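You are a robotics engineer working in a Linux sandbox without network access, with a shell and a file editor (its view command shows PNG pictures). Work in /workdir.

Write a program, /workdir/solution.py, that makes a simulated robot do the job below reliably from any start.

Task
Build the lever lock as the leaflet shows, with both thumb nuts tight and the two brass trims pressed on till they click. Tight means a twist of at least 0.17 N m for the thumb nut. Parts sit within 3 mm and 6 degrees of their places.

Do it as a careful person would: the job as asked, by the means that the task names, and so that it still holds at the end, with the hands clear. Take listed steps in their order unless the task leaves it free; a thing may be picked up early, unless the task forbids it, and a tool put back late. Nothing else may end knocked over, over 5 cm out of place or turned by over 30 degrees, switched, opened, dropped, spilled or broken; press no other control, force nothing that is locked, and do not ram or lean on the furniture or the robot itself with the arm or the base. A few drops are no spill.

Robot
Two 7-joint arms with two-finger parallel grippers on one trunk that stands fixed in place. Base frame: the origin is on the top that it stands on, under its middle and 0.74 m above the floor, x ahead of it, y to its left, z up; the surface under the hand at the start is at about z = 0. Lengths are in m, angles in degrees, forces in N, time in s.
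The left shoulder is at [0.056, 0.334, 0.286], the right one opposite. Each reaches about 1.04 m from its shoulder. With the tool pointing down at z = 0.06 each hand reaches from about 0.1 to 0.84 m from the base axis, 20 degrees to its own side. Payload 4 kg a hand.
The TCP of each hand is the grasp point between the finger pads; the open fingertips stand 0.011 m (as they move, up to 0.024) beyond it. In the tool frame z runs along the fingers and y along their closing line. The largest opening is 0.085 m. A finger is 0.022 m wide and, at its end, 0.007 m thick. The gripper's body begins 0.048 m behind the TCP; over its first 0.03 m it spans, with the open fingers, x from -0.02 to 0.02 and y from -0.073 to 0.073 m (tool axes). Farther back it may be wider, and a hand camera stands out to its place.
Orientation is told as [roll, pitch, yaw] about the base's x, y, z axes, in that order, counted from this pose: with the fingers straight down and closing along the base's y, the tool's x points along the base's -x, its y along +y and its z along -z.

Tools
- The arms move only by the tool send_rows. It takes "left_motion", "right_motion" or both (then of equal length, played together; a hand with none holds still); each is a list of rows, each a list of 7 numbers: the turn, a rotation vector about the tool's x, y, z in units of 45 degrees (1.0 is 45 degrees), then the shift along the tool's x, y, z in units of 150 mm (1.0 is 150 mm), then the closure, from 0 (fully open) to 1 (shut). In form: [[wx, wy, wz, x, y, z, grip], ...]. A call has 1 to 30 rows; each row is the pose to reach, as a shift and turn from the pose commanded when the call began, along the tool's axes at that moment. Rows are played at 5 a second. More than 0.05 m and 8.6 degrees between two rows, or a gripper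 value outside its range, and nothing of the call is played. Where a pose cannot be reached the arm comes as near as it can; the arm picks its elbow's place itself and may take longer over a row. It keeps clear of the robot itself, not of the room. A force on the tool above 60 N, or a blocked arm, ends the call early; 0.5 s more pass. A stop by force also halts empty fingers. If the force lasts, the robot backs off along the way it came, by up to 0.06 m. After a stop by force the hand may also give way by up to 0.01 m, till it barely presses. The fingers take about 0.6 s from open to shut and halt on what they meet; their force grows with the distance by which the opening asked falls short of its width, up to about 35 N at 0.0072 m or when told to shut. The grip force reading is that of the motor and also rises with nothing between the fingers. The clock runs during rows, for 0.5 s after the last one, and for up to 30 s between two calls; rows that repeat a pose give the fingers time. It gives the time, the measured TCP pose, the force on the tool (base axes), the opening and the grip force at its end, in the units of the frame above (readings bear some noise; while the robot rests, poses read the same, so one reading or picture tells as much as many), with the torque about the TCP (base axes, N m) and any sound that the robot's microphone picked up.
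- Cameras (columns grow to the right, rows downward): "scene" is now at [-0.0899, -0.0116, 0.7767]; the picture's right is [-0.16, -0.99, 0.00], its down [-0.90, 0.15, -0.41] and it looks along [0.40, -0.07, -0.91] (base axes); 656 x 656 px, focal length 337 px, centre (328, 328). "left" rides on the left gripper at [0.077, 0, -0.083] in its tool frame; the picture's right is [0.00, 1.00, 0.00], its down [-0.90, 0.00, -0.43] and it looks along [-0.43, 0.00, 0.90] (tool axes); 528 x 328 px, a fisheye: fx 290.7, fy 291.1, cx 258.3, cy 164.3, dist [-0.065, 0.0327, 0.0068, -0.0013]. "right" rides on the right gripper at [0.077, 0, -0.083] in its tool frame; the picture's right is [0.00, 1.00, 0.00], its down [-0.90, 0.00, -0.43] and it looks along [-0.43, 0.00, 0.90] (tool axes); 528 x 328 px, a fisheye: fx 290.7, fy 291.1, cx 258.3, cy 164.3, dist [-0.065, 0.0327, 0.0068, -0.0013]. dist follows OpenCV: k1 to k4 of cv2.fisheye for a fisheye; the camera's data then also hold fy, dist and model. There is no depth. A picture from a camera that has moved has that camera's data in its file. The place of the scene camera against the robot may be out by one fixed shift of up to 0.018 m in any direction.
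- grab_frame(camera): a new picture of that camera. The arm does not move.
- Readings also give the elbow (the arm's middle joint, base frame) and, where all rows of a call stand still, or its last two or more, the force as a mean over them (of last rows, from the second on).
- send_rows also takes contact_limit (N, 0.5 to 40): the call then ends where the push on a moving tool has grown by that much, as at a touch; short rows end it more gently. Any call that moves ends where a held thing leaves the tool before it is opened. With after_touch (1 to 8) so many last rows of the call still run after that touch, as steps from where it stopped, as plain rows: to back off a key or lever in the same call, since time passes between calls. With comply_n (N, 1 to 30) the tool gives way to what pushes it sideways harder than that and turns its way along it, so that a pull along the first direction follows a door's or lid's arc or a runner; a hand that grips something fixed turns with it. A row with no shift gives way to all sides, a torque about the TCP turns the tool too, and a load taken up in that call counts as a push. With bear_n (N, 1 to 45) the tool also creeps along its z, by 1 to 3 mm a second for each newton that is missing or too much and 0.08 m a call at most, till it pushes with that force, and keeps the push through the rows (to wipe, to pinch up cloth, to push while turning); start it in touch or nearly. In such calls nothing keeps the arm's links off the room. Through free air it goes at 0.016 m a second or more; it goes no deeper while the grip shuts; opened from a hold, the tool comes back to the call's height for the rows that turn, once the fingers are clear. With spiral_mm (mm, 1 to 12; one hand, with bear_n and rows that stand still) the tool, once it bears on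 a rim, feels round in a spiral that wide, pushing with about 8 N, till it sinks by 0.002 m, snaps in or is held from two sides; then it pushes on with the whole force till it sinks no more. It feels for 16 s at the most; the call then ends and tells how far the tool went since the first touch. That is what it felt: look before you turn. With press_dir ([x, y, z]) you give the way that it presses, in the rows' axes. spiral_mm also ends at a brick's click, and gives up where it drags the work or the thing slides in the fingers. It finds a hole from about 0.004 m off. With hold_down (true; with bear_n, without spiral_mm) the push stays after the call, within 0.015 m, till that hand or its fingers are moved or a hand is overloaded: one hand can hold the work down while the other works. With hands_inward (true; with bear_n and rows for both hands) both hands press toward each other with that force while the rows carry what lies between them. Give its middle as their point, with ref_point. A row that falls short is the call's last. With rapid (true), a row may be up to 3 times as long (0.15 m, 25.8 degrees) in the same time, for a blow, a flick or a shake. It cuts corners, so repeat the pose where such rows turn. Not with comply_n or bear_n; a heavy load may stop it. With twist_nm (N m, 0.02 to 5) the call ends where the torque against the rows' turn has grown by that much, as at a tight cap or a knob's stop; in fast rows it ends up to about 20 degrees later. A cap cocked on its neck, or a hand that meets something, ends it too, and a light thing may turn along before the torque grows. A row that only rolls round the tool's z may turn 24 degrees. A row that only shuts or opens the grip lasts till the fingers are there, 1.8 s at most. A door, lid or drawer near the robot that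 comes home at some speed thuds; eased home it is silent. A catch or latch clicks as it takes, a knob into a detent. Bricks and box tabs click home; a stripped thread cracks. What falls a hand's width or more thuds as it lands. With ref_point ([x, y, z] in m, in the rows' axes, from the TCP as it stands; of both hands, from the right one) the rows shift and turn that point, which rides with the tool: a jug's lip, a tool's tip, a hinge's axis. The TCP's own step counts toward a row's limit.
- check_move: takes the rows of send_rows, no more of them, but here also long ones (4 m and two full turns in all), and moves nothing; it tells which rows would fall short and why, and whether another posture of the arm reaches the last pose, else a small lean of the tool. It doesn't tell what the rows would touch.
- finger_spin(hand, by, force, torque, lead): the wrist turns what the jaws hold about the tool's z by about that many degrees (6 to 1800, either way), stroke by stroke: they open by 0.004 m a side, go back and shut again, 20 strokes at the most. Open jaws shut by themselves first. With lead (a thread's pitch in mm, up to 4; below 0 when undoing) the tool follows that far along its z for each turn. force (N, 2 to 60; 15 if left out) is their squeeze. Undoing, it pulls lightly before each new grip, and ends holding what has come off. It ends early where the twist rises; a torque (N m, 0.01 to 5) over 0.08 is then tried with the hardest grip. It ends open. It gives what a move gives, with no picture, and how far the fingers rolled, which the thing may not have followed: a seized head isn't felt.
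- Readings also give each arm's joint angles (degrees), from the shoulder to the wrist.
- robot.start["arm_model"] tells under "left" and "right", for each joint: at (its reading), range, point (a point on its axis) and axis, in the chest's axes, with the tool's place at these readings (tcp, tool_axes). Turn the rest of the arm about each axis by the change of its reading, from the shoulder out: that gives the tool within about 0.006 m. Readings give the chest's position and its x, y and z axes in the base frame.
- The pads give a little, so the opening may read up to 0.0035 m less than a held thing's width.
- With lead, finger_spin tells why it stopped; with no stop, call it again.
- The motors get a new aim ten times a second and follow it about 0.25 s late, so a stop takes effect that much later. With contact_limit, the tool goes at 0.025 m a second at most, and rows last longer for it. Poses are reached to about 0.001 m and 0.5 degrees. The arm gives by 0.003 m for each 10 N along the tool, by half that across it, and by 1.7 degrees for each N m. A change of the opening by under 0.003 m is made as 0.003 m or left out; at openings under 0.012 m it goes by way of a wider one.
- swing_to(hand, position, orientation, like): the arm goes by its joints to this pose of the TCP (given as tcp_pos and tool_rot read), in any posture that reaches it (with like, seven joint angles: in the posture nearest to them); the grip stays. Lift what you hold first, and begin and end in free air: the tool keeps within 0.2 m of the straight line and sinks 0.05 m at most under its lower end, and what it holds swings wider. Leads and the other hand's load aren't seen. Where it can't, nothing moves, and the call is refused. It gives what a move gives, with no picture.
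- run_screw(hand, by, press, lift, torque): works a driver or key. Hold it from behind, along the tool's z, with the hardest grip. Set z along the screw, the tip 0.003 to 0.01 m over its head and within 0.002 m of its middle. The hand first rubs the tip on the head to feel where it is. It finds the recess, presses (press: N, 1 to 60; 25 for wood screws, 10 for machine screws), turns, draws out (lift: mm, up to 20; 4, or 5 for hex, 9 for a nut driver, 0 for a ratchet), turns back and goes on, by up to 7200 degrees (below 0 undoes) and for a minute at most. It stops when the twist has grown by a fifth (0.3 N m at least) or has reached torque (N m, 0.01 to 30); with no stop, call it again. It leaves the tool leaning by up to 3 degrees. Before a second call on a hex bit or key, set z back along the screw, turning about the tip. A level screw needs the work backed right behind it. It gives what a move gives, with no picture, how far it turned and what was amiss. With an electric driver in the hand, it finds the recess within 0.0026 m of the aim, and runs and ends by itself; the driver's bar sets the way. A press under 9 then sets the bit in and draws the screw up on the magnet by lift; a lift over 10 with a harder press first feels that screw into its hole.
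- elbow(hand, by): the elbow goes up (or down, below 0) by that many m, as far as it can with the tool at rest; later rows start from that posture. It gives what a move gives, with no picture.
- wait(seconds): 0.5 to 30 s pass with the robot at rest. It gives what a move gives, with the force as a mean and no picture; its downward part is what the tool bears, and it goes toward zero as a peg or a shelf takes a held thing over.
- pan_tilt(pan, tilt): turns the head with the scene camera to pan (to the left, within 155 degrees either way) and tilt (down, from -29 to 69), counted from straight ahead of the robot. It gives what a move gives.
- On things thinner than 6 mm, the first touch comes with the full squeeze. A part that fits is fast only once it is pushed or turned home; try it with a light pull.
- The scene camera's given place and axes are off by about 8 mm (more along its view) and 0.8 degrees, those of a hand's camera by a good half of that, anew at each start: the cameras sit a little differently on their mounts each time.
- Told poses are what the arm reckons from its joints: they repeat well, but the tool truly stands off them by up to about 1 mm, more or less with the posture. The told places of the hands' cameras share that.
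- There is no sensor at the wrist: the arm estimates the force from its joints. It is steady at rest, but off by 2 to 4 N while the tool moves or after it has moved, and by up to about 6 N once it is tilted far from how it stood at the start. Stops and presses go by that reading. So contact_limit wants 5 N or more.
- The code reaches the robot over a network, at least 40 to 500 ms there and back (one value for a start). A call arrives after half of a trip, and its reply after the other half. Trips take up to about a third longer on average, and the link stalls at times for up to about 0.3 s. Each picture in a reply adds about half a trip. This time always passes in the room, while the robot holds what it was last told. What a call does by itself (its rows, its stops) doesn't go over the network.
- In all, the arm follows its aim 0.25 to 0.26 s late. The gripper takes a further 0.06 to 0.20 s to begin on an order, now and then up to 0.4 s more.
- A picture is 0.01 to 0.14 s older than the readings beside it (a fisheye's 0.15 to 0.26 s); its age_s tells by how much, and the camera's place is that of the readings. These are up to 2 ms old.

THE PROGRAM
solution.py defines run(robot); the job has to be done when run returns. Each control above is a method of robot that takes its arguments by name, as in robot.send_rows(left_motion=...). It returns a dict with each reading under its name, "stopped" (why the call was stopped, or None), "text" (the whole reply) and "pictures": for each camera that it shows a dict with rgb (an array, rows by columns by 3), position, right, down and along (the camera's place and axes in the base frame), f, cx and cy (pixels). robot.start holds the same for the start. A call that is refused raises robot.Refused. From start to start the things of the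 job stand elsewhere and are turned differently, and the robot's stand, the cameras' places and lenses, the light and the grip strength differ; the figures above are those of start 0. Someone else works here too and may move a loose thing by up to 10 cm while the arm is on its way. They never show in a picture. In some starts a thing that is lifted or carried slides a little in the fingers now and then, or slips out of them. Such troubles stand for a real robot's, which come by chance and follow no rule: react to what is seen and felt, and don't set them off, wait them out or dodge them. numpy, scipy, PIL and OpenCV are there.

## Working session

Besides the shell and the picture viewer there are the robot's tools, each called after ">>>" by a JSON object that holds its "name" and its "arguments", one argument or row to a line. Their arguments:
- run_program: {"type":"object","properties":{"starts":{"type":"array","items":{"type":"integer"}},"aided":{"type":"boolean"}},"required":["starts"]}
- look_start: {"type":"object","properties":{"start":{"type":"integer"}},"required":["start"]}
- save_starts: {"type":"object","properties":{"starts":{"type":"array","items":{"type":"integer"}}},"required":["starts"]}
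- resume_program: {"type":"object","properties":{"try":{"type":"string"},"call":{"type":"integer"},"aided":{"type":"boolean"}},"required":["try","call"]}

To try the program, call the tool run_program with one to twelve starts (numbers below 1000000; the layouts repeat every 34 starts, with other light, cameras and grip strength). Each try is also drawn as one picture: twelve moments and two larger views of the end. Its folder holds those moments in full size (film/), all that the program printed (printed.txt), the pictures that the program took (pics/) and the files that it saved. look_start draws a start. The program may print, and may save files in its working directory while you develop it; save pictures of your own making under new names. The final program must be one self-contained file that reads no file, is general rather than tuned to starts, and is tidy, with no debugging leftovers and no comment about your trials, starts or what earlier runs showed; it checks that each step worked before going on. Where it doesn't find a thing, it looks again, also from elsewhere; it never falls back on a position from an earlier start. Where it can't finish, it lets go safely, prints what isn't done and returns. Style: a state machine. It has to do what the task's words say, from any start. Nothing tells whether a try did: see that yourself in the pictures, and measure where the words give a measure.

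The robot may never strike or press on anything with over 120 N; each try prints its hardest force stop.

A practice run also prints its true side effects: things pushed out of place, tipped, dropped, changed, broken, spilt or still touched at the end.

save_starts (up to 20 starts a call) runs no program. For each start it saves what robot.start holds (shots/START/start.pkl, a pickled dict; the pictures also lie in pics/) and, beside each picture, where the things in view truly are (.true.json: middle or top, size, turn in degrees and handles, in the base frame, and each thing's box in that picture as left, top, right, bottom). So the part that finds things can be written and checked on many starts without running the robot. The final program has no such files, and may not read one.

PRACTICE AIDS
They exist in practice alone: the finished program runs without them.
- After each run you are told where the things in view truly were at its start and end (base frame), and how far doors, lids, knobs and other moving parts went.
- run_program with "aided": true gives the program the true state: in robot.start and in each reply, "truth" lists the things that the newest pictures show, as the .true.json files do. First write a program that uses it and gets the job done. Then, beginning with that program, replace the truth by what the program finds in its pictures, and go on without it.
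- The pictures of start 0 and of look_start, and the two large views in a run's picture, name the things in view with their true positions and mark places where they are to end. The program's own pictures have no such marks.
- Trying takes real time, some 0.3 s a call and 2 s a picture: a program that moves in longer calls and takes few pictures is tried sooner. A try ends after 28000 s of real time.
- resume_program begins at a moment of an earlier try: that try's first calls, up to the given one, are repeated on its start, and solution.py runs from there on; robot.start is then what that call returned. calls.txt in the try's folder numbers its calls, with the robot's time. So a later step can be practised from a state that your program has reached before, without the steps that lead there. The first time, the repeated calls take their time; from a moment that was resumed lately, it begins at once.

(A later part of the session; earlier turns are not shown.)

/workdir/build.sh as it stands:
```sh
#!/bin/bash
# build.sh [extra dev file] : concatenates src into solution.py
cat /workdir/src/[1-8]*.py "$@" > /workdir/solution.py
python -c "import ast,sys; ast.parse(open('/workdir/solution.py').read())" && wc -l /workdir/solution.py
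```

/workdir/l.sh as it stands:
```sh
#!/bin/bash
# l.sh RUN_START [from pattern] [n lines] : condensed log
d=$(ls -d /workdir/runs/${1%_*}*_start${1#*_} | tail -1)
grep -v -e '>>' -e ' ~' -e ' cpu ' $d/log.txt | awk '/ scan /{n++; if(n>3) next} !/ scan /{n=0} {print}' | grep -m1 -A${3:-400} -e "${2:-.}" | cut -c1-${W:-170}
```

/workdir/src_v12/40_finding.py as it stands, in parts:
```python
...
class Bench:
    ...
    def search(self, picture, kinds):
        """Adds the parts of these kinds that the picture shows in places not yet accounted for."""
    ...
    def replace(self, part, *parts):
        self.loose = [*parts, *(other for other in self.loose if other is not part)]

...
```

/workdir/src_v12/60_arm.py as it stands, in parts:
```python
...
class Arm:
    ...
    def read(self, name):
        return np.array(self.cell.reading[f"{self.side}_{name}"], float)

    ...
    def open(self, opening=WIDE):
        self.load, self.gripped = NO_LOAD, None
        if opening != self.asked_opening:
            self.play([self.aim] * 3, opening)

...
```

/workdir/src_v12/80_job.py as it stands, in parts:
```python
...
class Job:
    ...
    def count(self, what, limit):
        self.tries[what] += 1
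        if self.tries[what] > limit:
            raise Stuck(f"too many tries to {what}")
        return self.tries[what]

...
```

```bash
cd /workdir && python - <<'EOF'
import glob,re,os,collections
n=0;rows=[]
for d in sorted(glob.glob('runs/02[689]_*')+glob.glob('runs/03[13457]_*')):
    L=open(d+'/log.txt').read().split('\n'); n+=1; kind=''
    for i,l in enumerate(L):
        m=re.search(r's plan (.*?) (left|right)',l)
        if m: kind=m.group(1)
        if 'TROUBLE' in l and ('slipped' in l or 'turned in' in l):
            ex=next((x for x in L[i:i+60] if ' examined ' in x),'')
            m=re.search(r'examined (\S+) \[(.*?)\] \[(.*?)\] (\S+) \[(.*?)\]',ex)
            t0=float(l.split()[1][:-1]); done=next((x for x in L[i:] if '>> note_done' in x),None)
            rows.append((os.path.basename(d).replace('_start','_'),kind,l.split()[3],m and 'z%s tilt %s off %s'%(m.group(2).split()[2][:4],m.group(4)[:3],m.group(5).split()[0][:3]), done and int(float(done.split()[1][:-1])-t0)))
print(n,len(rows),collections.Counter(r[2] for r in rows))
for r in rows: print(*r,end=' | ')
EOF
```

```text
82 44 Counter({'carry': 35, 'grasp': 9})
026_136 dead bolt carry None 52 | 026_136 clear plate carry None None | 026_143 follower carry None 55 | 026_143 key barrel carry None 469 | 028_215 sleeve carry z12.3 tilt 73. off 250 120 | 028_231 key barrel grasp z11.1 tilt 0.4 off 101 47 | 028_234 round trim carry z4.16 tilt 0.2 off 197 70 | 028_237 snib carry z10.4 tilt 89. off 209 120 | 029_278 key carry z10.3 tilt 88. off 245 363 | 029_279 follower carry z11.3 tilt 0.0 off 289 63 | 029_284 thumb nut carry z10.6 tilt 157 off 344 413 | 029_284 thumb nut carry z11.7 tilt 90. off 191 298 | 029_285 clear plate carry z8.40 tilt 0.2 off 271 55 | 029_285 round trim carry z4.01 tilt 0.6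 off 355 None | 029_295 round trim carry z4.06 tilt 0.3 off 177 71 | 031_348 yellow lever carry z1.96 tilt 179 off 114 None | 031_348 yellow lever carry z1.61 tilt 180 off 118 None | 031_350 round trim carry z4.56 tilt 0.4 off 338 102 | 031_350 round trim carry z4.56 tilt 0.4 off 338 100 | 031_354 snib carry z34.3 tilt 80. off 78. 194 | 031_358 key carry z43.9 tilt 0.0 off 318 57 | 033_394 key barrel carry z10.7 tilt 0.2 off 178 51 | 033_399 follower carry z10.9 tilt 180 off 159 269 | 034_419 sleeve carry z15.5 tilt 89. off 283 120 | 034_423 follower carry z11.6 tilt 179 off 139 165 | 034_435 latch bolt carry z16.3 tilt 7.9 off 83. 59 | 034_435 green lever carry z2.95 tilt 179 off 170 162 | 034_439 green lever carry z7.66 tilt 154 off 133 127 | 034_439 purple lever grasp z18.3 tilt 0.0 off 144 62 | 034_439 thumb nut grasp z6.53 tilt 0.5 off 359 264 | 034_439 oval trim carry z3.81 tilt 0.1 off 156 180 | 034_440 yellow lever grasp z17.8 tilt 0.0 off 229 49 | 035_448 yellow lever carry z18.0 tilt 0.6 off 217 45 | 035_449 blue lever grasp z18.8 tilt 0.4 off 185 62 | 035_450 clear plate carry z8.40 tilt 0.4 off 268 105 | 035_450 clear plate carry z8.40 tilt 0.4 off 268 105 | 035_454 dead bolt carry z12.3 tilt 0.0 off 119 59 | 035_454 thumb nut carry z6.75 tilt 179 off 316 419 | 035_454 thumb nut carry z19.6 tilt 87. off 186 362 | 035_459 purple lever grasp z18.0 tilt 0.2 off 152 49 | 037_512 latch bolt grasp z8.97 tilt 0.0 off 316 60 | 037_514 yellow lever grasp z18.1 tilt 0.0 off 214 50 | 037_520 follower grasp z11.0 tilt 0.1 off 379 99 | 037_523 key carry z43.9 tilt 0.0 off 309 64 | 
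```

```bash
cd /workdir && ./build.sh dev/r_dev.py; tail -3 solution.py | cut -c1-100
```

```text
3008 /workdir/solution.py
    except Exception: note(traceback.format_exc()); print(traceback.format_exc()[-600:])
def RESUME(job,name): return getattr(job,name)
STATES='find_case survey seek examine accept note_slip pass_over choose approach grasp gauge carry a
```

>>> {"name": "run_program", "arguments": {
  "starts": [579,584,585,586,587,589,590,595,603,607,608,609]
}}

```text
start 579: the program ran to its end; ended at 1690 s after 738 calls; force stops 0; side effects: none; picture: runs/039_start579/film.png
truly, at the start (base frame, m): latch bolt middle [0.373, 0.278, 0.009], turned -77.0 degrees; latch spring middle [0.478, -0.271, 0.007], turned 39.0 degrees; latch follower middle [0.372, 0.147, 0.011], turned 44.0 degrees; snib slide middle [0.44, 0.078, 0.01], turned 136.0 degrees; dead bolt middle [0.258, 0.071, 0.012], turned 2.0 degrees; red lever plate middle [0.478, -0.112, 0.018], turned -93.0 degrees; blue lever plate middle [0.417, -0.203, 0.018], turned -93.0 degrees; yellow lever plate middle [0.483, -0.018, 0.018], turned -93.0 degrees; green lever plate middle [0.427, -0.015, 0.018], turned -93.0 degrees; purple lever plate middle [0.422, -0.109, 0.018], turned -93.0 degrees; key barrel middle [0.579, 0.149, 0.011], turned 150.0 degrees; spacer sleeve middle [0.464, -0.433, 0.013], turned -54.0 degrees; spacer sleeve middle [0.513, -0.338, 0.013], turned -130.0 degrees; clear lock plate middle [0.254, -0.378, 0.009], turned 109.0 degrees; spindle knob middle [0.552, -0.416, 0.034], turned 6.0 degrees; lever key middle [0.471, -0.315, 0.044], turned -90.0 degrees
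truly, at the end (base frame, m): latch bolt middle [0.324, -0.078, 0.031], turned -90.0 degrees; latch spring middle [0.327, -0.161, 0.029], turned 90.0 degrees; latch follower middle [0.295, -0.135, 0.033], turned -90.0 degrees; snib slide middle [0.261, -0.185, 0.032], turned -91.0 degrees; dead bolt middle [0.285, -0.065, 0.034], turned -90.0 degrees; yellow lever plate middle [0.285, -0.083, 0.036], turned -90.0 degrees; green lever plate middle [0.285, -0.082, 0.04], turned -90.0 degrees; purple lever plate middle [0.285, -0.083, 0.044], turned -90.0 degrees; key barrel middle [0.259, -0.089, 0.033], turned -90.0 degrees; spacer sleeve middle [0.253, -0.054, 0.035], turned 11.0 degrees; spacer sleeve middle [0.306, -0.17, 0.035], turned -15.0 degrees; clear lock plate middle [0.293, -0.109, 0.056], turned -90.0 degrees; spindle knob middle [0.285, -0.138, 0.059], turned 89.0 degrees; lever key middle [0.259, -0.088, 0.058], turned -90.0 degrees; thumb nut middle [0.305, -0.17, 0.058], turned 95.0 degrees; thumb nut middle [0.253, -0.054, 0.058], turned 23.0 degrees
The lock is built.

start 584: the program ran to its end; ended at 1599 s after 702 calls; force stops 0; side effects: none; picture: runs/039_start584/film.png
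truly, at the start (base frame, m): latch bolt middle [0.317, 0.114, 0.009], turned -136.0 degrees; latch spring middle [0.355, -0.352, 0.007], turned -131.0 degrees; latch follower middle [0.116, 0.233, 0.011], turned 59.0 degrees; snib slide middle [0.277, 0.015, 0.01], turned 146.0 degrees; dead bolt middle [0.103, 0.171, 0.012], turned -4.0 degrees; red lever plate middle [0.484, -0.112, 0.018], turned -94.0 degrees; blue lever plate middle [0.421, -0.201, 0.018], turned -94.0 degrees; yellow lever plate middle [0.492, -0.018, 0.018], turned -94.0 degrees; green lever plate middle [0.436, -0.014, 0.018], turned -94.0 degrees; purple lever plate middle [0.428, -0.108, 0.018], turned -94.0 degrees; key barrel middle [0.222, 0.11, 0.011], turned -39.0 degrees; spacer sleeve middle [0.173, -0.122, 0.013], turned 64.0 degrees; spacer sleeve middle [0.363, -0.236, 0.013], turned -58.0 degrees; clear lock plate middle [0.216, -0.391, 0.009], turned -126.0 degrees; spindle knob middle [0.458, -0.48, 0.034], turned -22.0 degrees; lever key middle [0.471, -0.315, 0.044], turned -90.0 degrees
truly, at the end (base frame, m): latch bolt middle [0.324, -0.077, 0.031], turned -90.0 degrees; latch spring middle [0.328, -0.16, 0.029], turned -90.0 degrees; latch follower middle [0.295, -0.135, 0.033], turned -91.0 degrees; snib slide middle [0.261, -0.185, 0.032], turned -90.0 degrees; dead bolt middle [0.285, -0.064, 0.034], turned -90.0 degrees; red lever plate middle [0.285, -0.083, 0.028], turned -90.0 degrees; blue lever plate middle [0.285, -0.083, 0.032], turned -91.0 degrees; yellow lever plate middle [0.286, -0.083, 0.036], turned -91.0 degrees; green lever plate middle [0.285, -0.083, 0.04], turned -91.0 degrees; purple lever plate middle [0.285, -0.083, 0.044], turned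 -90.0 degrees; key barrel middle [0.259, -0.088, 0.033], turned -91.0 degrees; spacer sleeve middle [0.305, -0.17, 0.035], turned 41.0 degrees; spacer sleeve middle [0.254, -0.054, 0.035], turned -16.0 degrees; clear lock plate middle [0.293, -0.109, 0.056], turned -90.0 degrees; spindle knob middle [0.285, -0.137, 0.059], turned 0.0 degrees; lever key middle [0.259, -0.088, 0.058], turned -91.0 degrees
The lock is built.

start 585: the program ran to its end; ended at 1298 s after 673 calls; force stops 0; side effects: none; picture: runs/039_start585/film.png
truly, at the start (base frame, m): latch bolt middle [0.307, 0.772, 0.009], turned -74.0 degrees; latch spring middle [0.564, 0.135, 0.007], turned 144.0 degrees; latch follower middle [0.408, 0.625, 0.011], turned -178.0 degrees; snib slide middle [0.163, 0.389, 0.01], turned -61.0 degrees; dead bolt middle [0.195, 0.526, 0.012], turned -137.0 degrees; red lever plate middle [0.471, 0.386, 0.018], turned -87.0 degrees; blue lever plate middle [0.42, 0.289, 0.018], turned -87.0 degrees; yellow lever plate middle [0.466, 0.48, 0.018], turned -87.0 degrees; green lever plate middle [0.41, 0.477, 0.018], turned -87.0 degrees; purple lever plate middle [0.415, 0.383, 0.018], turned -87.0 degrees; key barrel middle [0.359, 0.576, 0.011], turned 107.0 degrees; spacer sleeve middle [0.423, 0.078, 0.013], turned 139.0 degrees; spacer sleeve middle [0.463, 0.069, 0.013], turned -142.0 degrees; clear lock plate middle [0.206, 0.192, 0.009], turned 82.0 degrees; spindle knob middle [0.337, 0.202, 0.034], turned 95.0 degrees; lever key middle [0.475, 0.194, 0.044], turned -92.0 degrees
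truly, at the end (base frame, m): latch bolt middle [0.324, 0.422, 0.031], turned -90.0 degrees; latch spring middle [0.328, 0.339, 0.029], turned -90.0 degrees; latch follower middle [0.294, 0.365, 0.033], turned -89.0 degrees; snib slide middle [0.262, 0.314, 0.032], turned -90.0 degrees; dead bolt middle [0.285, 0.436, 0.034], turned -90.0 degrees; green lever plate middle [0.285, 0.417, 0.04], turned -90.0 degrees; purple lever plate middle [0.285, 0.418, 0.044], turned -90.0 degrees; key barrel middle [0.259, 0.412, 0.033], turned -90.0 degrees; spacer sleeve middle [0.253, 0.447, 0.035], turned -118.0 degrees; clear lock plate middle [0.293, 0.389, 0.056], turned -90.0 degrees; spindle knob middle [0.284, 0.362, 0.059], turned 90.0 degrees; lever key middle [0.26, 0.412, 0.058], turned -91.0 degrees; thumb nut middle [0.253, 0.446, 0.058], turned -82.0 degrees; thumb nut middle [0.305, 0.33, 0.058], turned 1.0 degrees; knob rose middle [0.285, 0.361, 0.055], turned 74.0 degrees; keyhole shield middle [0.255, 0.411, 0.055], turned -87.0 degrees
The lock is built.

start 586: the program ran to its end; ended at 1640 s after 795 calls; force stops 0; side effects: none; picture: runs/039_start586/film.png
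truly, at the start (base frame, m): latch bolt middle [0.22, 0.523, 0.009], turned -175.0 degrees; latch spring middle [0.386, 0.359, 0.007], turned -79.0 degrees; latch follower middle [0.339, 0.461, 0.011], turned 19.0 degrees; snib slide middle [0.263, 0.446, 0.01], turned -177.0 degrees; dead bolt middle [0.39, 0.557, 0.012], turned -84.0 degrees; red lever plate middle [0.491, 0.279, 0.018], turned -91.0 degrees; blue lever plate middle [0.434, 0.185, 0.018], turned -91.0 degrees; yellow lever plate middle [0.492, 0.373, 0.018], turned -91.0 degrees; green lever plate middle [0.436, 0.373, 0.018], turned -91.0 degrees; purple lever plate middle [0.435, 0.279, 0.018], turned -91.0 degrees; key barrel middle [0.437, 0.455, 0.011], turned -69.0 degrees; spacer sleeve middle [0.45, -0.06, 0.013], turned 148.0 degrees; spacer sleeve middle [0.309, -0.052, 0.013], turned 174.0 degrees; clear lock plate middle [0.176, 0.007, 0.009], turned -12.0 degrees; spindle knob middle [0.293, 0.159, 0.034], turned -46.0 degrees; lever key middle [0.471, 0.075, 0.044], turned -89.0 degrees
truly, at the end (base frame, m): latch bolt middle [0.324, 0.323, 0.031], turned -90.0 degrees; latch spring middle [0.328, 0.24, 0.029], turned -90.0 degrees; latch follower middle [0.295, 0.265, 0.033], turned -90.0 degrees; snib slide middle [0.261, 0.215, 0.032], turned -90.0 degrees; dead bolt middle [0.285, 0.335, 0.034], turned -91.0 degrees; green lever plate middle [0.286, 0.318, 0.04], turned -92.0 degrees; purple lever plate middle [0.286, 0.318, 0.044], turned -91.0 degrees; key barrel middle [0.259, 0.312, 0.033], turned -89.0 degrees; spacer sleeve middle [0.305, 0.23, 0.035], turned -156.0 degrees; spacer sleeve middle [0.253, 0.346, 0.035], turned -109.0 degrees; clear lock plate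 middle [0.293, 0.289, 0.056], turned -90.0 degrees; spindle knob middle [0.285, 0.262, 0.059], turned 1.0 degrees; lever key middle [0.26, 0.311, 0.058], turned -89.0 degrees; thumb nut middle [0.253, 0.346, 0.058], turned -92.0 degrees; thumb nut middle [0.305, 0.23, 0.058], turned -137.0 degrees; knob rose middle [0.285, 0.261, 0.055], turned 149.0 degrees
green lever: it slipped out of the left hand
The lock is built.

start 587: the program ran to its end; ended at 1556 s after 744 calls; force stops 0; side effects: none; picture: runs/039_start587/film.png
truly, at the start (base frame, m): latch bolt middle [0.125, 0.114, 0.009], turned -12.0 degrees; latch spring middle [0.426, 0.216, 0.007], turned 0.0 degrees; latch follower middle [0.565, -0.097, 0.011], turned 152.0 degrees; snib slide middle [0.284, -0.12, 0.01], turned -29.0 degrees; dead bolt middle [0.211, -0.019, 0.012], turned -65.0 degrees; red lever plate middle [0.389, 0.176, 0.018], turned -1.0 degrees; blue lever plate middle [0.482, 0.119, 0.018], turned -1.0 degrees; yellow lever plate middle [0.295, 0.178, 0.018], turned -1.0 degrees; green lever plate middle [0.294, 0.122, 0.018], turned -1.0 degrees; purple lever plate middle [0.388, 0.12, 0.018], turned -1.0 degrees; key barrel middle [0.418, -0.125, 0.011], turned -61.0 degrees; spacer sleeve middle [0.714, 0.211, 0.013], turned 75.0 degrees; spacer sleeve middle [0.558, 0.018, 0.013], turned -164.0 degrees; clear lock plate middle [0.699, -0.132, 0.009], turned -170.0 degrees; spindle knob middle [0.679, 0.023, 0.034], turned -160.0 degrees; lever key middle [0.588, 0.176, 0.044], turned 9.0 degrees
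truly, at the end (base frame, m): latch bolt middle [0.378, 0.024, 0.031], turned 0.0 degrees; latch spring middle [0.459, 0.028, 0.029], turned 0.0 degrees; latch follower middle [0.435, -0.006, 0.033], turned 0.0 degrees; snib slide middle [0.485, -0.039, 0.032], turned 0.0 degrees; dead bolt middle [0.365, -0.015, 0.034], turned 0.0 degrees; purple lever plate middle [0.383, -0.015, 0.044], turned 0.0 degrees; key barrel middle [0.388, -0.04, 0.033], turned 0.0 degrees; spacer sleeve middle [0.47, 0.005, 0.035], turned 92.0 degrees; clear lock plate middle [0.411, -0.007, 0.056], turned 0.0 degrees; spindle knob middle [0.439, -0.016, 0.059], turned 0.0 degrees; lever key middle [0.389, -0.04, 0.058], turned -1.0 degrees; thumb nut middle [0.47, 0.005, 0.058], turned 79.0 degrees; thumb nut middle [0.354, -0.047, 0.058], turned 99.0 degrees; knob rose middle [0.439, -0.015, 0.055], turned -163.0 degrees; keyhole shield middle [0.389, -0.045, 0.055], turned -1.0 degrees; lever board middle [0.388, 0.148, 0.008], turned -1.0 degrees
The lock is built.

start 589: the program ran to its end; ended at 1457 s after 714 calls; force stops 0; side effects: none; picture: runs/039_start589/film.png
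truly, at the start (base frame, m): latch bolt middle [0.386, 0.122, 0.009], turned 61.0 degrees; latch spring middle [0.59, -0.358, 0.007], turned 103.0 degrees; latch follower middle [0.116, 0.008, 0.011], turned 77.0 degrees; snib slide middle [0.273, 0.139, 0.01], turned 140.0 degrees; dead bolt middle [0.391, 0.246, 0.012], turned -37.0 degrees; red lever plate middle [0.468, -0.102, 0.018], turned -87.0 degrees; blue lever plate middle [0.416, -0.199, 0.018], turned -87.0 degrees; yellow lever plate middle [0.464, -0.009, 0.018], turned -87.0 degrees; green lever plate middle [0.408, -0.011, 0.018], turned -87.0 degrees; purple lever plate middle [0.412, -0.105, 0.018], turned -87.0 degrees; key barrel middle [0.156, -0.131, 0.011], turned -20.0 degrees; spacer sleeve middle [0.44, -0.428, 0.013], turned -168.0 degrees; spacer sleeve middle [0.179, -0.173, 0.013], turned 89.0 degrees; clear lock plate middle [0.252, -0.365, 0.009], turned 130.0 degrees; spindle knob middle [0.226, -0.201, 0.034], turned -5.0 degrees; lever key middle [0.469, -0.293, 0.044], turned -92.0 degrees
truly, at the end (base frame, m): latch bolt middle [0.324, -0.078, 0.031], turned -90.0 degrees; latch spring middle [0.328, -0.161, 0.029], turned -90.0 degrees; latch follower middle [0.295, -0.136, 0.033], turned -91.0 degrees; snib slide middle [0.261, -0.185, 0.032], turned -90.0 degrees; dead bolt middle [0.285, -0.065, 0.034], turned -90.0 degrees; green lever plate middle [0.285, -0.083, 0.04], turned -90.0 degrees; purple lever plate middle [0.285, -0.083, 0.044], turned -91.0 degrees; key barrel middle [0.259, -0.088, 0.033], turned -90.0 degrees; spacer sleeve middle [0.253, -0.053, 0.035], turned -101.0 degrees; clear lock plate middle [0.292, -0.11, 0.056], turned -90.0 degrees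; spindle knob middle [0.285, -0.138, 0.059], turned 0.0 degrees; lever key middle [0.258, -0.088, 0.058], turned -90.0 degrees; thumb nut middle [0.305, -0.17, 0.058], turned -73.0 degrees; thumb nut middle [0.253, -0.054, 0.058], turned -62.0 degrees; knob rose middle [0.284, -0.138, 0.055], turned -134.0 degrees; keyhole shield middle [0.254, -0.088, 0.055], turned -89.0 degrees
The lock is built.

start 590: the program ran to its end; ended at 1458 s after 727 calls; force stops 0; side effects: none; picture: runs/039_start590/film.png
truly, at the start (base frame, m): latch bolt middle [0.142, 0.069, 0.009], turned -87.0 degrees; latch spring middle [0.693, 0.225, 0.007], turned -147.0 degrees; latch follower middle [0.041, -0.114, 0.011], turned 103.0 degrees; snib slide middle [0.206, -0.094, 0.01], turned -116.0 degrees; dead bolt middle [0.279, -0.087, 0.012], turned 73.0 degrees; red lever plate middle [0.383, 0.177, 0.018], turned 10.0 degrees; blue lever plate middle [0.485, 0.138, 0.018], turned 10.0 degrees; yellow lever plate middle [0.29, 0.161, 0.018], turned 10.0 degrees; green lever plate middle [0.3, 0.106, 0.018], turned 10.0 degrees; purple lever plate middle [0.392, 0.122, 0.018], turned 10.0 degrees; key barrel middle [0.295, -0.205, 0.011], turned 133.0 degrees; spacer sleeve middle [0.733, 0.04, 0.013], turned -13.0 degrees; spacer sleeve middle [0.372, -0.1, 0.013], turned -154.0 degrees; clear lock plate middle [0.632, -0.105, 0.009], turned 99.0 degrees; spindle knob middle [0.75, 0.194, 0.034], turned -155.0 degrees; lever key middle [0.598, 0.163, 0.044], turned -1.0 degrees
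truly, at the end (base frame, m): latch bolt middle [0.378, 0.024, 0.031], turned 0.0 degrees; latch spring middle [0.46, 0.028, 0.029], turned 180.0 degrees; latch follower middle [0.435, -0.005, 0.033], turned 0.0 degrees; snib slide middle [0.485, -0.039, 0.032], turned 0.0 degrees; dead bolt middle [0.365, -0.015, 0.034], turned 0.0 degrees; green lever plate middle [0.383, -0.015, 0.04], turned 0.0 degrees; purple lever plate middle [0.383, -0.015, 0.044], turned -1.0 degrees; key barrel middle [0.388, -0.041, 0.033], turned 0.0 degrees; spacer sleeve middle [0.47, 0.005, 0.035], turned -177.0 degrees; clear lock plate middle [0.41, -0.006, 0.056], turned 0.0 degrees; spindle knob middle [0.437, -0.014, 0.059], turned -180.0 degrees; lever key middle [0.388, -0.041, 0.058], turned 1.0 degrees; thumb nut middle [0.47, 0.005, 0.058], turned 127.0 degrees; thumb nut middle [0.354, -0.047, 0.058], turned 95.0 degrees; knob rose middle [0.438, -0.014, 0.055], turned 170.0 degrees; keyhole shield middle [0.388, -0.044, 0.055], turned -1.0 degrees
The lock is built.

start 595: the program ran to its end; ended at 1682 s after 737 calls; force stops 0; side effects: none; picture: runs/039_start595/film.png
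truly, at the start (base frame, m): latch bolt middle [0.096, 0.646, 0.009], turned 160.0 degrees; latch spring middle [0.186, 0.308, 0.007], turned 70.0 degrees; latch follower middle [0.379, 0.671, 0.011], turned 100.0 degrees; snib slide middle [0.254, 0.568, 0.01], turned -91.0 degrees; dead bolt middle [0.365, 0.606, 0.012], turned 162.0 degrees; red lever plate middle [0.491, 0.394, 0.018], turned -90.0 degrees; blue lever plate middle [0.435, 0.299, 0.018], turned -90.0 degrees; yellow lever plate middle [0.49, 0.488, 0.018], turned -90.0 degrees; green lever plate middle [0.434, 0.487, 0.018], turned -90.0 degrees; purple lever plate middle [0.435, 0.393, 0.018], turned -90.0 degrees; key barrel middle [0.22, 0.521, 0.011], turned -155.0 degrees; spacer sleeve middle [0.381, 0.204, 0.013], turned -147.0 degrees; spacer sleeve middle [0.249, 0.268, 0.013], turned -122.0 degrees; clear lock plate middle [0.223, 0.125, 0.009], turned 104.0 degrees; spindle knob middle [0.335, 0.262, 0.034], turned 173.0 degrees; lever key middle [0.476, 0.123, 0.044], turned -101.0 degrees
truly, at the end (base frame, m): latch bolt middle [0.324, 0.422, 0.031], turned -90.0 degrees; latch spring middle [0.328, 0.341, 0.029], turned 90.0 degrees; latch follower middle [0.294, 0.365, 0.033], turned -90.0 degrees; snib slide middle [0.261, 0.315, 0.032], turned -90.0 degrees; dead bolt middle [0.285, 0.436, 0.034], turned -90.0 degrees; red lever plate middle [0.285, 0.417, 0.028], turned -90.0 degrees; yellow lever plate middle [0.285, 0.417, 0.036], turned -90.0 degrees; green lever plate middle [0.285, 0.417, 0.04], turned -90.0 degrees; purple lever plate middle [0.285, 0.417, 0.044], turned -90.0 degrees; key barrel middle [0.259, 0.412, 0.033], turned -90.0 degrees; spacer sleeve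 middle [0.252, 0.446, 0.035], turned -155.0 degrees; spacer sleeve middle [0.305, 0.33, 0.035], turned -97.0 degrees; clear lock plate middle [0.292, 0.39, 0.056], turned -90.0 degrees; spindle knob middle [0.284, 0.362, 0.059], turned -90.0 degrees; lever key middle [0.259, 0.412, 0.058], turned -90.0 degrees; thumb nut middle [0.253, 0.446, 0.058], turned 59.0 degrees
The lock is built.

start 603: the program ran to its end; ended at 1582 s after 716 calls; force stops 0; side effects: none; picture: runs/039_start603/film.png
truly, at the start (base frame, m): latch bolt middle [0.172, 0.238, 0.009], turned 176.0 degrees; latch spring middle [0.225, -0.255, 0.007], turned 126.0 degrees; latch follower middle [0.377, 0.189, 0.011], turned -157.0 degrees; snib slide middle [0.194, -0.004, 0.01], turned 127.0 degrees; dead bolt middle [0.11, -0.004, 0.012], turned -160.0 degrees; red lever plate middle [0.477, -0.099, 0.018], turned -93.0 degrees; blue lever plate middle [0.416, -0.19, 0.018], turned -93.0 degrees; yellow lever plate middle [0.482, -0.005, 0.018], turned -93.0 degrees; green lever plate middle [0.426, -0.003, 0.018], turned -93.0 degrees; purple lever plate middle [0.421, -0.096, 0.018], turned -93.0 degrees; key barrel middle [0.159, -0.101, 0.011], turned 86.0 degrees; spacer sleeve middle [0.296, -0.266, 0.013], turned -114.0 degrees; spacer sleeve middle [0.527, -0.421, 0.013], turned -180.0 degrees; clear lock plate middle [0.248, -0.381, 0.009], turned -80.0 degrees; spindle knob middle [0.576, -0.421, 0.034], turned 40.0 degrees; lever key middle [0.464, -0.313, 0.044], turned -82.0 degrees
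truly, at the end (base frame, m): latch bolt middle [0.324, -0.077, 0.031], turned -90.0 degrees; latch spring middle [0.328, -0.16, 0.029], turned 90.0 degrees; latch follower middle [0.295, -0.135, 0.033], turned -90.0 degrees; snib slide middle [0.261, -0.185, 0.032], turned -89.0 degrees; dead bolt middle [0.285, -0.065, 0.034], turned -90.0 degrees; red lever plate middle [0.285, -0.083, 0.028], turned -90.0 degrees; blue lever plate middle [0.285, -0.083, 0.032], turned -90.0 degrees; yellow lever plate middle [0.285, -0.083, 0.036], turned -90.0 degrees; green lever plate middle [0.285, -0.082, 0.04], turned -90.0 degrees; purple lever plate middle [0.285, -0.083, 0.044], turned -90.0 degrees; key barrel middle [0.259, -0.089, 0.033], turned -90.0 degrees; spacer sleeve middle [0.305, -0.17, 0.035], turned -129.0 degrees; spacer sleeve middle [0.253, -0.054, 0.035], turned -119.0 degrees; clear lock plate middle [0.293, -0.111, 0.056], turned -90.0 degrees; spindle knob middle [0.285, -0.138, 0.059], turned 90.0 degrees; lever key middle [0.259, -0.088, 0.058], turned -90.0 degrees
key barrel: it slipped out of the left hand
thumb nut: it slipped out of the left hand
The lock is built.

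start 607: the program ran to its end; ended at 1515 s after 707 calls; force stops 0; side effects: none; picture: runs/039_start607/film.png
truly, at the start (base frame, m): latch bolt middle [0.304, 0.721, 0.009], turned -64.0 degrees; latch spring middle [0.293, 0.523, 0.007], turned -77.0 degrees; latch follower middle [0.351, 0.515, 0.011], turned 127.0 degrees; snib slide middle [0.143, 0.598, 0.01], turned 152.0 degrees; dead bolt middle [0.571, 0.697, 0.012], turned -16.0 degrees; red lever plate middle [0.491, 0.498, 0.018], turned -93.0 degrees; blue lever plate middle [0.431, 0.407, 0.018], turned -93.0 degrees; yellow lever plate middle [0.495, 0.592, 0.018], turned -93.0 degrees; green lever plate middle [0.439, 0.595, 0.018], turned -93.0 degrees; purple lever plate middle [0.435, 0.501, 0.018], turned -93.0 degrees; key barrel middle [0.114, 0.514, 0.011], turned -54.0 degrees; spacer sleeve middle [0.392, 0.006, 0.013], turned -123.0 degrees; spacer sleeve middle [0.422, 0.198, 0.021], turned 145.0 degrees; clear lock plate middle [0.15, 0.177, 0.009], turned 161.0 degrees; spindle knob middle [0.545, 0.093, 0.034], turned 139.0 degrees; lever key middle [0.466, 0.202, 0.044], turned -113.0 degrees
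truly, at the end (base frame, m): latch bolt middle [0.325, 0.422, 0.031], turned -90.0 degrees; latch spring middle [0.328, 0.339, 0.029], turned -90.0 degrees; latch follower middle [0.295, 0.364, 0.033], turned -90.0 degrees; snib slide middle [0.262, 0.315, 0.032], turned -90.0 degrees; dead bolt middle [0.285, 0.435, 0.034], turned -90.0 degrees; yellow lever plate middle [0.286, 0.418, 0.036], turned -90.0 degrees; green lever plate middle [0.285, 0.417, 0.04], turned -90.0 degrees; purple lever plate middle [0.286, 0.417, 0.044], turned -90.0 degrees; key barrel middle [0.259, 0.412, 0.033], turned -91.0 degrees; spacer sleeve middle [0.305, 0.33, 0.035], turned -139.0 degrees; spacer sleeve middle [0.254, 0.446, 0.035], turned 142.0 degrees; clear lock plate middle [0.293, 0.39, 0.056], turned -90.0 degrees; spindle knob middle [0.285, 0.362, 0.059], turned 180.0 degrees; lever key middle [0.258, 0.412, 0.058], turned -91.0 degrees; thumb nut middle [0.253, 0.446, 0.058], turned -46.0 degrees; thumb nut middle [0.305, 0.33, 0.058], turned 22.0 degrees
The lock is built.

start 608: the program ran to its end; ended at 1630 s after 736 calls; force stops 0; side effects: none; picture: runs/039_start608/film.png
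truly, at the start (base frame, m): latch bolt middle [0.082, 0.217, 0.009], turned -135.0 degrees; latch spring middle [0.101, 0.128, 0.007], turned 35.0 degrees; latch follower middle [0.263, 0.35, 0.011], turned -165.0 degrees; snib slide middle [0.27, 0.282, 0.01], turned 52.0 degrees; dead bolt middle [0.414, 0.395, 0.012], turned -129.0 degrees; red lever plate middle [0.385, 0.071, 0.018], turned -91.0 degrees; blue lever plate middle [0.327, -0.022, 0.018], turned -91.0 degrees; yellow lever plate middle [0.386, 0.165, 0.018], turned -91.0 degrees; green lever plate middle [0.33, 0.166, 0.018], turned -91.0 degrees; purple lever plate middle [0.329, 0.072, 0.018], turned -91.0 degrees; key barrel middle [0.139, 0.427, 0.011], turned 92.0 degrees; spacer sleeve middle [0.241, -0.054, 0.013], turned 57.0 degrees; spacer sleeve middle [0.095, -0.039, 0.013], turned 57.0 degrees; clear lock plate middle [0.111, -0.182, 0.009], turned -16.0 degrees; spindle knob middle [0.416, -0.211, 0.034], turned -73.0 degrees; lever key middle [0.356, -0.168, 0.044], turned -106.0 degrees
truly, at the end (base frame, m): latch bolt middle [0.223, 0.122, 0.031], turned -90.0 degrees; latch spring middle [0.228, 0.04, 0.029], turned -90.0 degrees; latch follower middle [0.195, 0.064, 0.033], turned -89.0 degrees; snib slide middle [0.162, 0.015, 0.032], turned -90.0 degrees; dead bolt middle [0.185, 0.135, 0.034], turned -90.0 degrees; yellow lever plate middle [0.185, 0.118, 0.036], turned -90.0 degrees; green lever plate middle [0.185, 0.117, 0.04], turned -90.0 degrees; purple lever plate middle [0.185, 0.118, 0.044], turned -90.0 degrees; key barrel middle [0.159, 0.111, 0.033], turned -90.0 degrees; spacer sleeve middle [0.154, 0.146, 0.035], turned 80.0 degrees; spacer sleeve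 middle [0.206, 0.03, 0.035], turned 151.0 degrees; clear lock plate middle [0.194, 0.089, 0.056], turned -90.0 degrees; spindle knob middle [0.186, 0.061, 0.059], turned 0.0 degrees; lever key middle [0.16, 0.112, 0.058], turned -90.0 degrees; thumb nut middle [0.205, 0.03, 0.058], turned -126.0 degrees; thumb nut middle [0.153, 0.146, 0.058], turned 50.0 degrees
The lock is built.

start 609: the program ran to its end; ended at 1719 s after 917 calls; force stops 0; side effects: none; picture: runs/039_start609/film.png
truly, at the start (base frame, m): latch bolt middle [0.402, 0.592, 0.009], turned 83.0 degrees; latch spring middle [0.436, 0.191, 0.007], turned 168.0 degrees; latch follower middle [0.277, 0.708, 0.011], turned 82.0 degrees; snib slide middle [0.073, 0.556, 0.01], turned -169.0 degrees; dead bolt middle [0.296, 0.525, 0.012], turned 106.0 degrees; red lever plate middle [0.431, 0.339, 0.018], turned -90.0 degrees; blue lever plate middle [0.375, 0.245, 0.018], turned -90.0 degrees; yellow lever plate middle [0.431, 0.433, 0.018], turned -90.0 degrees; green lever plate middle [0.375, 0.433, 0.018], turned -90.0 degrees; purple lever plate middle [0.375, 0.339, 0.018], turned -90.0 degrees; key barrel middle [0.215, 0.585, 0.011], turned 14.0 degrees; spacer sleeve middle [0.128, 0.211, 0.013], turned 74.0 degrees; spacer sleeve middle [0.409, 0.01, 0.013], turned -82.0 degrees; clear lock plate middle [0.25, 0.082, 0.009], turned -93.0 degrees; spindle knob middle [0.497, 0.026, 0.034], turned -102.0 degrees; lever key middle [0.421, 0.135, 0.044], turned -90.0 degrees
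truly, at the end (base frame, m): latch bolt middle [0.274, 0.372, 0.031], turned -90.0 degrees; latch spring middle [0.278, 0.29, 0.029], turned 90.0 degrees; latch follower middle [0.245, 0.315, 0.033], turned -89.0 degrees; snib slide middle [0.211, 0.265, 0.032], turned -91.0 degrees; dead bolt middle [0.236, 0.385, 0.034], turned -90.0 degrees; red lever plate middle [0.235, 0.368, 0.028], turned -90.0 degrees; blue lever plate middle [0.235, 0.367, 0.032], turned -90.0 degrees; green lever plate middle [0.236, 0.367, 0.04], turned -91.0 degrees; purple lever plate middle [0.235, 0.368, 0.044], turned -90.0 degrees; key barrel middle [0.209, 0.362, 0.033], turned -90.0 degrees; spacer sleeve middle [0.255, 0.28, 0.035], turned 94.0 degrees; spacer sleeve middle [0.203, 0.397, 0.035], turned -67.0 degrees; clear lock plate middle [0.243, 0.339, 0.056], turned -90.0 degrees; spindle knob middle [0.235, 0.312, 0.059], turned -90.0 degrees; lever key middle [0.209, 0.362, 0.058], turned -91.0 degrees; thumb nut middle [0.203, 0.396, 0.058], turned 122.0 degrees
dead bolt: it has tipped between the pads
sleeve: the fingers did not close on it
The lock is built.
```

```bash
cd /workdir && export OMP_NUM_THREADS=1; ls -d runs/039_* | wc -l; tail -1 solution.py | cut -c1-60; W=150 ./l.sh 039_609 "plan dead bolt" 42; echo; grep -B6 -A6 "did not close" runs/039_start609/log.txt | grep -v '>>' | cut -c1-150
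```

```text
12
STATES='find_case survey seek examine accept note_slip pass_
220 381s plan dead bolt left 0.28 False 0.00 0.00 0.18 0.11 28 0.00
224 390s close look 0.86 [-0.05 -0.44 -0.00] [-0.00 -0.00 0.09] 0
227 396s down [0.21 0.72 -0.50] 38 37.50
228 398s closed 28.10 28 [0.10 -0.40 0.50]
240 415s insert [-0.24 0.48 0.20] [0.00 0.10 0.90]
244 420s plan dead bolt left 7.65 True 15.00 15.00 1.32 1.73 5 0.00
248 428s close look 0.76 [-0.04 0.04 -0.00] [0.00 0.00 0.14] 0
251 434s down [-0.06 0.29 0.07] 15 15.20
252 435s closed 6.00 5 [0.70 -0.10 -0.10]
265 447s held [0.67 0.56 0.46 0.58]
265 447s align 0.65 [0.40 1.35 0.02] held [-1.11 0.15 0.90] [0.35 -0.24 -0.04]
268 452s insert [-0.55 0.36 23.42] [0.20 -0.10 -1.40]
269 453s TROUBLE insert it has tipped between the pads
281 467s insert [0.42 0.19 2.69] [-0.60 -0.30 0.30]
292 479s identify [0.73 0.79]
292 479s examined 0.79 [352.38 590.93 12.57] [0.85 0.57 0.17] 0.00 [238.16 44.98]
292 479s plan dead bolt left 10.09 True 20.00 20.00 1.67 1.72 5 0.00
296 488s close look 0.73 [0.03 0.25 0.00] [0.00 -0.00 0.37] 2
299 494s down [0.23 0.24 -0.12] 15 15.20
300 495s closed 6.00 5 [-1.20 -0.80 0.50]
311 506s held [0.81 0.55 0.56 0.56]
311 506s align 0.65 [0.28 1.52 0.23] held [-0.37 0.21 0.06] [-0.32 0.43 -0.12]
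314 514s insert [0.23 0.19 -0.28] [-1.50 -1.60 4.00]
320 521s sits 1.24 [0.19 0.59 -0.52] [0.63 -0.04 -0.06]
320 521s plan red lever right 7.20 True 20.00 20.00 1.89 3.52 26 0.00
326 535s close look 0.85 [1.25 -0.13 -0.00] [0.00 0.00 0.16] 0
329 540s down [0.21 -0.22 0.35] 36 36.30
330 542s closed 26.00 26 [-0.60 -2.00 1.30]
339 552s held [0.93 0.67 0.66 0.67]
339 552s align 0.61 [0.66 0.45 0.51] held [0.35 0.02 0.01] [0.01 0.27 -0.13]
341 558s insert [-0.42 0.25 -1.98] [-1.10 -0.50 0.90]
347 564s sits 1.57 [-0.15 0.49 -0.42] [0.00 -0.04 0.25]
347 564s plan blue lever right 4.38 True 10.00 10.00 0.92 2.26 26 0.00
351 570s close look 0.86 [-0.17 -0.61 0.00] [-0.00 -0.00 0.24] 0
354 576s down [0.36 0.21 -0.59] 36 36.30
355 577s closed 26.00 26 [0.50 -2.30 3.40]
364 586s held [0.88 0.61 0.62 0.56]
364 586s align 0.57 [0.47 0.20 0.19] held [0.16 0.00 -0.15] [0.02 0.05 -0.16]
366 592s insert [-0.41 0.40 -1.37] [1.10 -2.30 3.30]
372 598s sits 1.46 [0.20 0.21 -0.22] [-0.04 -0.06 0.33]
372 598s plan yellow lever left 10.24 True 28.00 28.00 2.41 5.73 26 0.00
377 609s close look 0.88 [0.14 1.15 0.00] [0.00 -0.00 0.19] 0
380 614s down [0.30 -0.52 -0.33] 36 36.10

447 703s plan sleeve right 5.01 True 10.00 10.00 0.85 2.36 14.30 0.00
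451 711s close look 0.82 [0.49 0.92 0.00] [0.00 0.00 -8.43] 0
454 717s down [-0.05 -0.07 -0.02] 24.30 24.40
455 719s closed 0.00 14.30
456 720s TROUBLE grasp the fingers did not close on it
465 732s identify [0.04 0.19 0.35 0.86]
465 732s examined 0.86 [351.23 13.26 12.43] [-57.09 3.15 0.08] 0.00 [411.56 0.80]
```

```bash
cd /workdir && export OMP_NUM_THREADS=1; python - <<'EOF'
import glob,re,numpy as np
for d in sorted(glob.glob('runs/039_*')):
    L=open(d+'/log.txt').read(); out=[]
    for blk in L.split('>> screw')[1:]:
        s=np.array([[float(a),float(b)] for a,b in re.findall(r'~stroke (\S+) (\S+)',blk.split('>>')[0])])
        idle=np.median(np.r_[0,s[s[:,0]>3,1]]); out.append('%.2f(n%d)'%((s[s[:,0]<3,1]-idle).max(),len(s)))
    T=open(d+'/text.txt').read()
    print(d[-3:],'nut peaks',*out,'| heard',{k:T.count('heard: '+k) for k in set(re.findall(r'heard: (\w+)',T))},'| presses',L.count('>> press'),'| coil',re.findall(r' coil (\S+) (\S+)',L),'| exc',L.count('EXCEPTION'))
EOF
```

```text
579 nut peaks 0.48(n31) 0.40(n26) | heard {'snap': 2} | presses 2 | coil [('0.50', '1.38'), ('-0.50', '0.00')] | exc 0
584 nut peaks 0.42(n25) 0.41(n26) | heard {'snap': 2} | presses 2 | coil [('-0.25', '0.05'), ('0.25', '0.28')] | exc 0
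585 nut peaks 0.38(n27) 0.48(n26) | heard {'snap': 2} | presses 2 | coil [('1.00', '3.00'), ('0.50', '0.82')] | exc 0
586 nut peaks 0.43(n27) 0.43(n26) | heard {'snap': 2} | presses 2 | coil [('-0.25', '0.03'), ('-0.50', '0.00')] | exc 0
587 nut peaks 0.51(n25) 0.58(n26) | heard {'snap': 2} | presses 2 | coil [('-0.25', '0.09'), ('-1.25', '2.26')] | exc 0
589 nut peaks 0.37(n26) 0.32(n28) | heard {'snap': 2} | presses 2 | coil [('0.25', '0.05'), ('1.50', '1.49')] | exc 0
590 nut peaks 0.45(n25) 0.43(n33) | heard {'snap': 2} | presses 2 | coil [('-0.50', '0.49'), ('0.25', '0.03')] | exc 0
595 nut peaks 0.35(n27) 0.33(n25) | heard {'snap': 2} | presses 2 | coil [('0.25', '0.27'), ('0.25', '0.25')] | exc 0
603 nut peaks 0.48(n27) 0.44(n25) | heard {'snap': 2} | presses 2 | coil [('-0.25', '0.21'), ('0.25', '0.22')] | exc 0
607 nut peaks 0.54(n26) 0.57(n25) | heard {'snap': 2} | presses 2 | coil [('0.25', '0.81'), ('0.25', '0.08')] | exc 0
608 nut peaks 0.49(n26) 0.48(n30) | heard {'snap': 2} | presses 2 | coil [('2.00', '5.58'), ('0.50', '1.34')] | exc 0
609 nut peaks 0.42(n26) 0.53(n25) | heard {'snap': 2} | presses 2 | coil [('3.25', '6.98'), ('0.00', '0.00')] | exc 0
```

```bash
cd /workdir && cp solution.py /tmp/solution_harness_039.py && python dev/final.py /tmp/final_check.py && cmp /tmp/final_check.py dev/final_v12.py && cp dev/final_v12.py solution.py && wc -l solution.py && python -m py_compile solution.py && md5sum solution.py dev/final_v12.py && grep -n -i -E "open\(|pickle|imwrite|\.save|truth|debug|trial|start [0-9]" solution.py | head -20; ls runs | tail -5
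```

```text
undefined: set()
unused: []
unread attrs: []
2872 lines; longest 145 over 130: 13 over 120: 82
2872 solution.py
4a052ed05ef4fd41d66d02526d9cdc49  solution.py
4a052ed05ef4fd41d66d02526d9cdc49  dev/final_v12.py
1829:    def open(self, opening=WIDE):
2044:            arm.open()
2537:            arm.open(opening)
2577:            arm.open(take.opening)
2713:            arm.open(self.plan.put.opening)
2745:        arm.open(put.opening)
2756:            arm.open(opening)
2856:                    arm.open(arm.opening + 6)
039_start595
039_start603
039_start607
039_start608
039_start609
```

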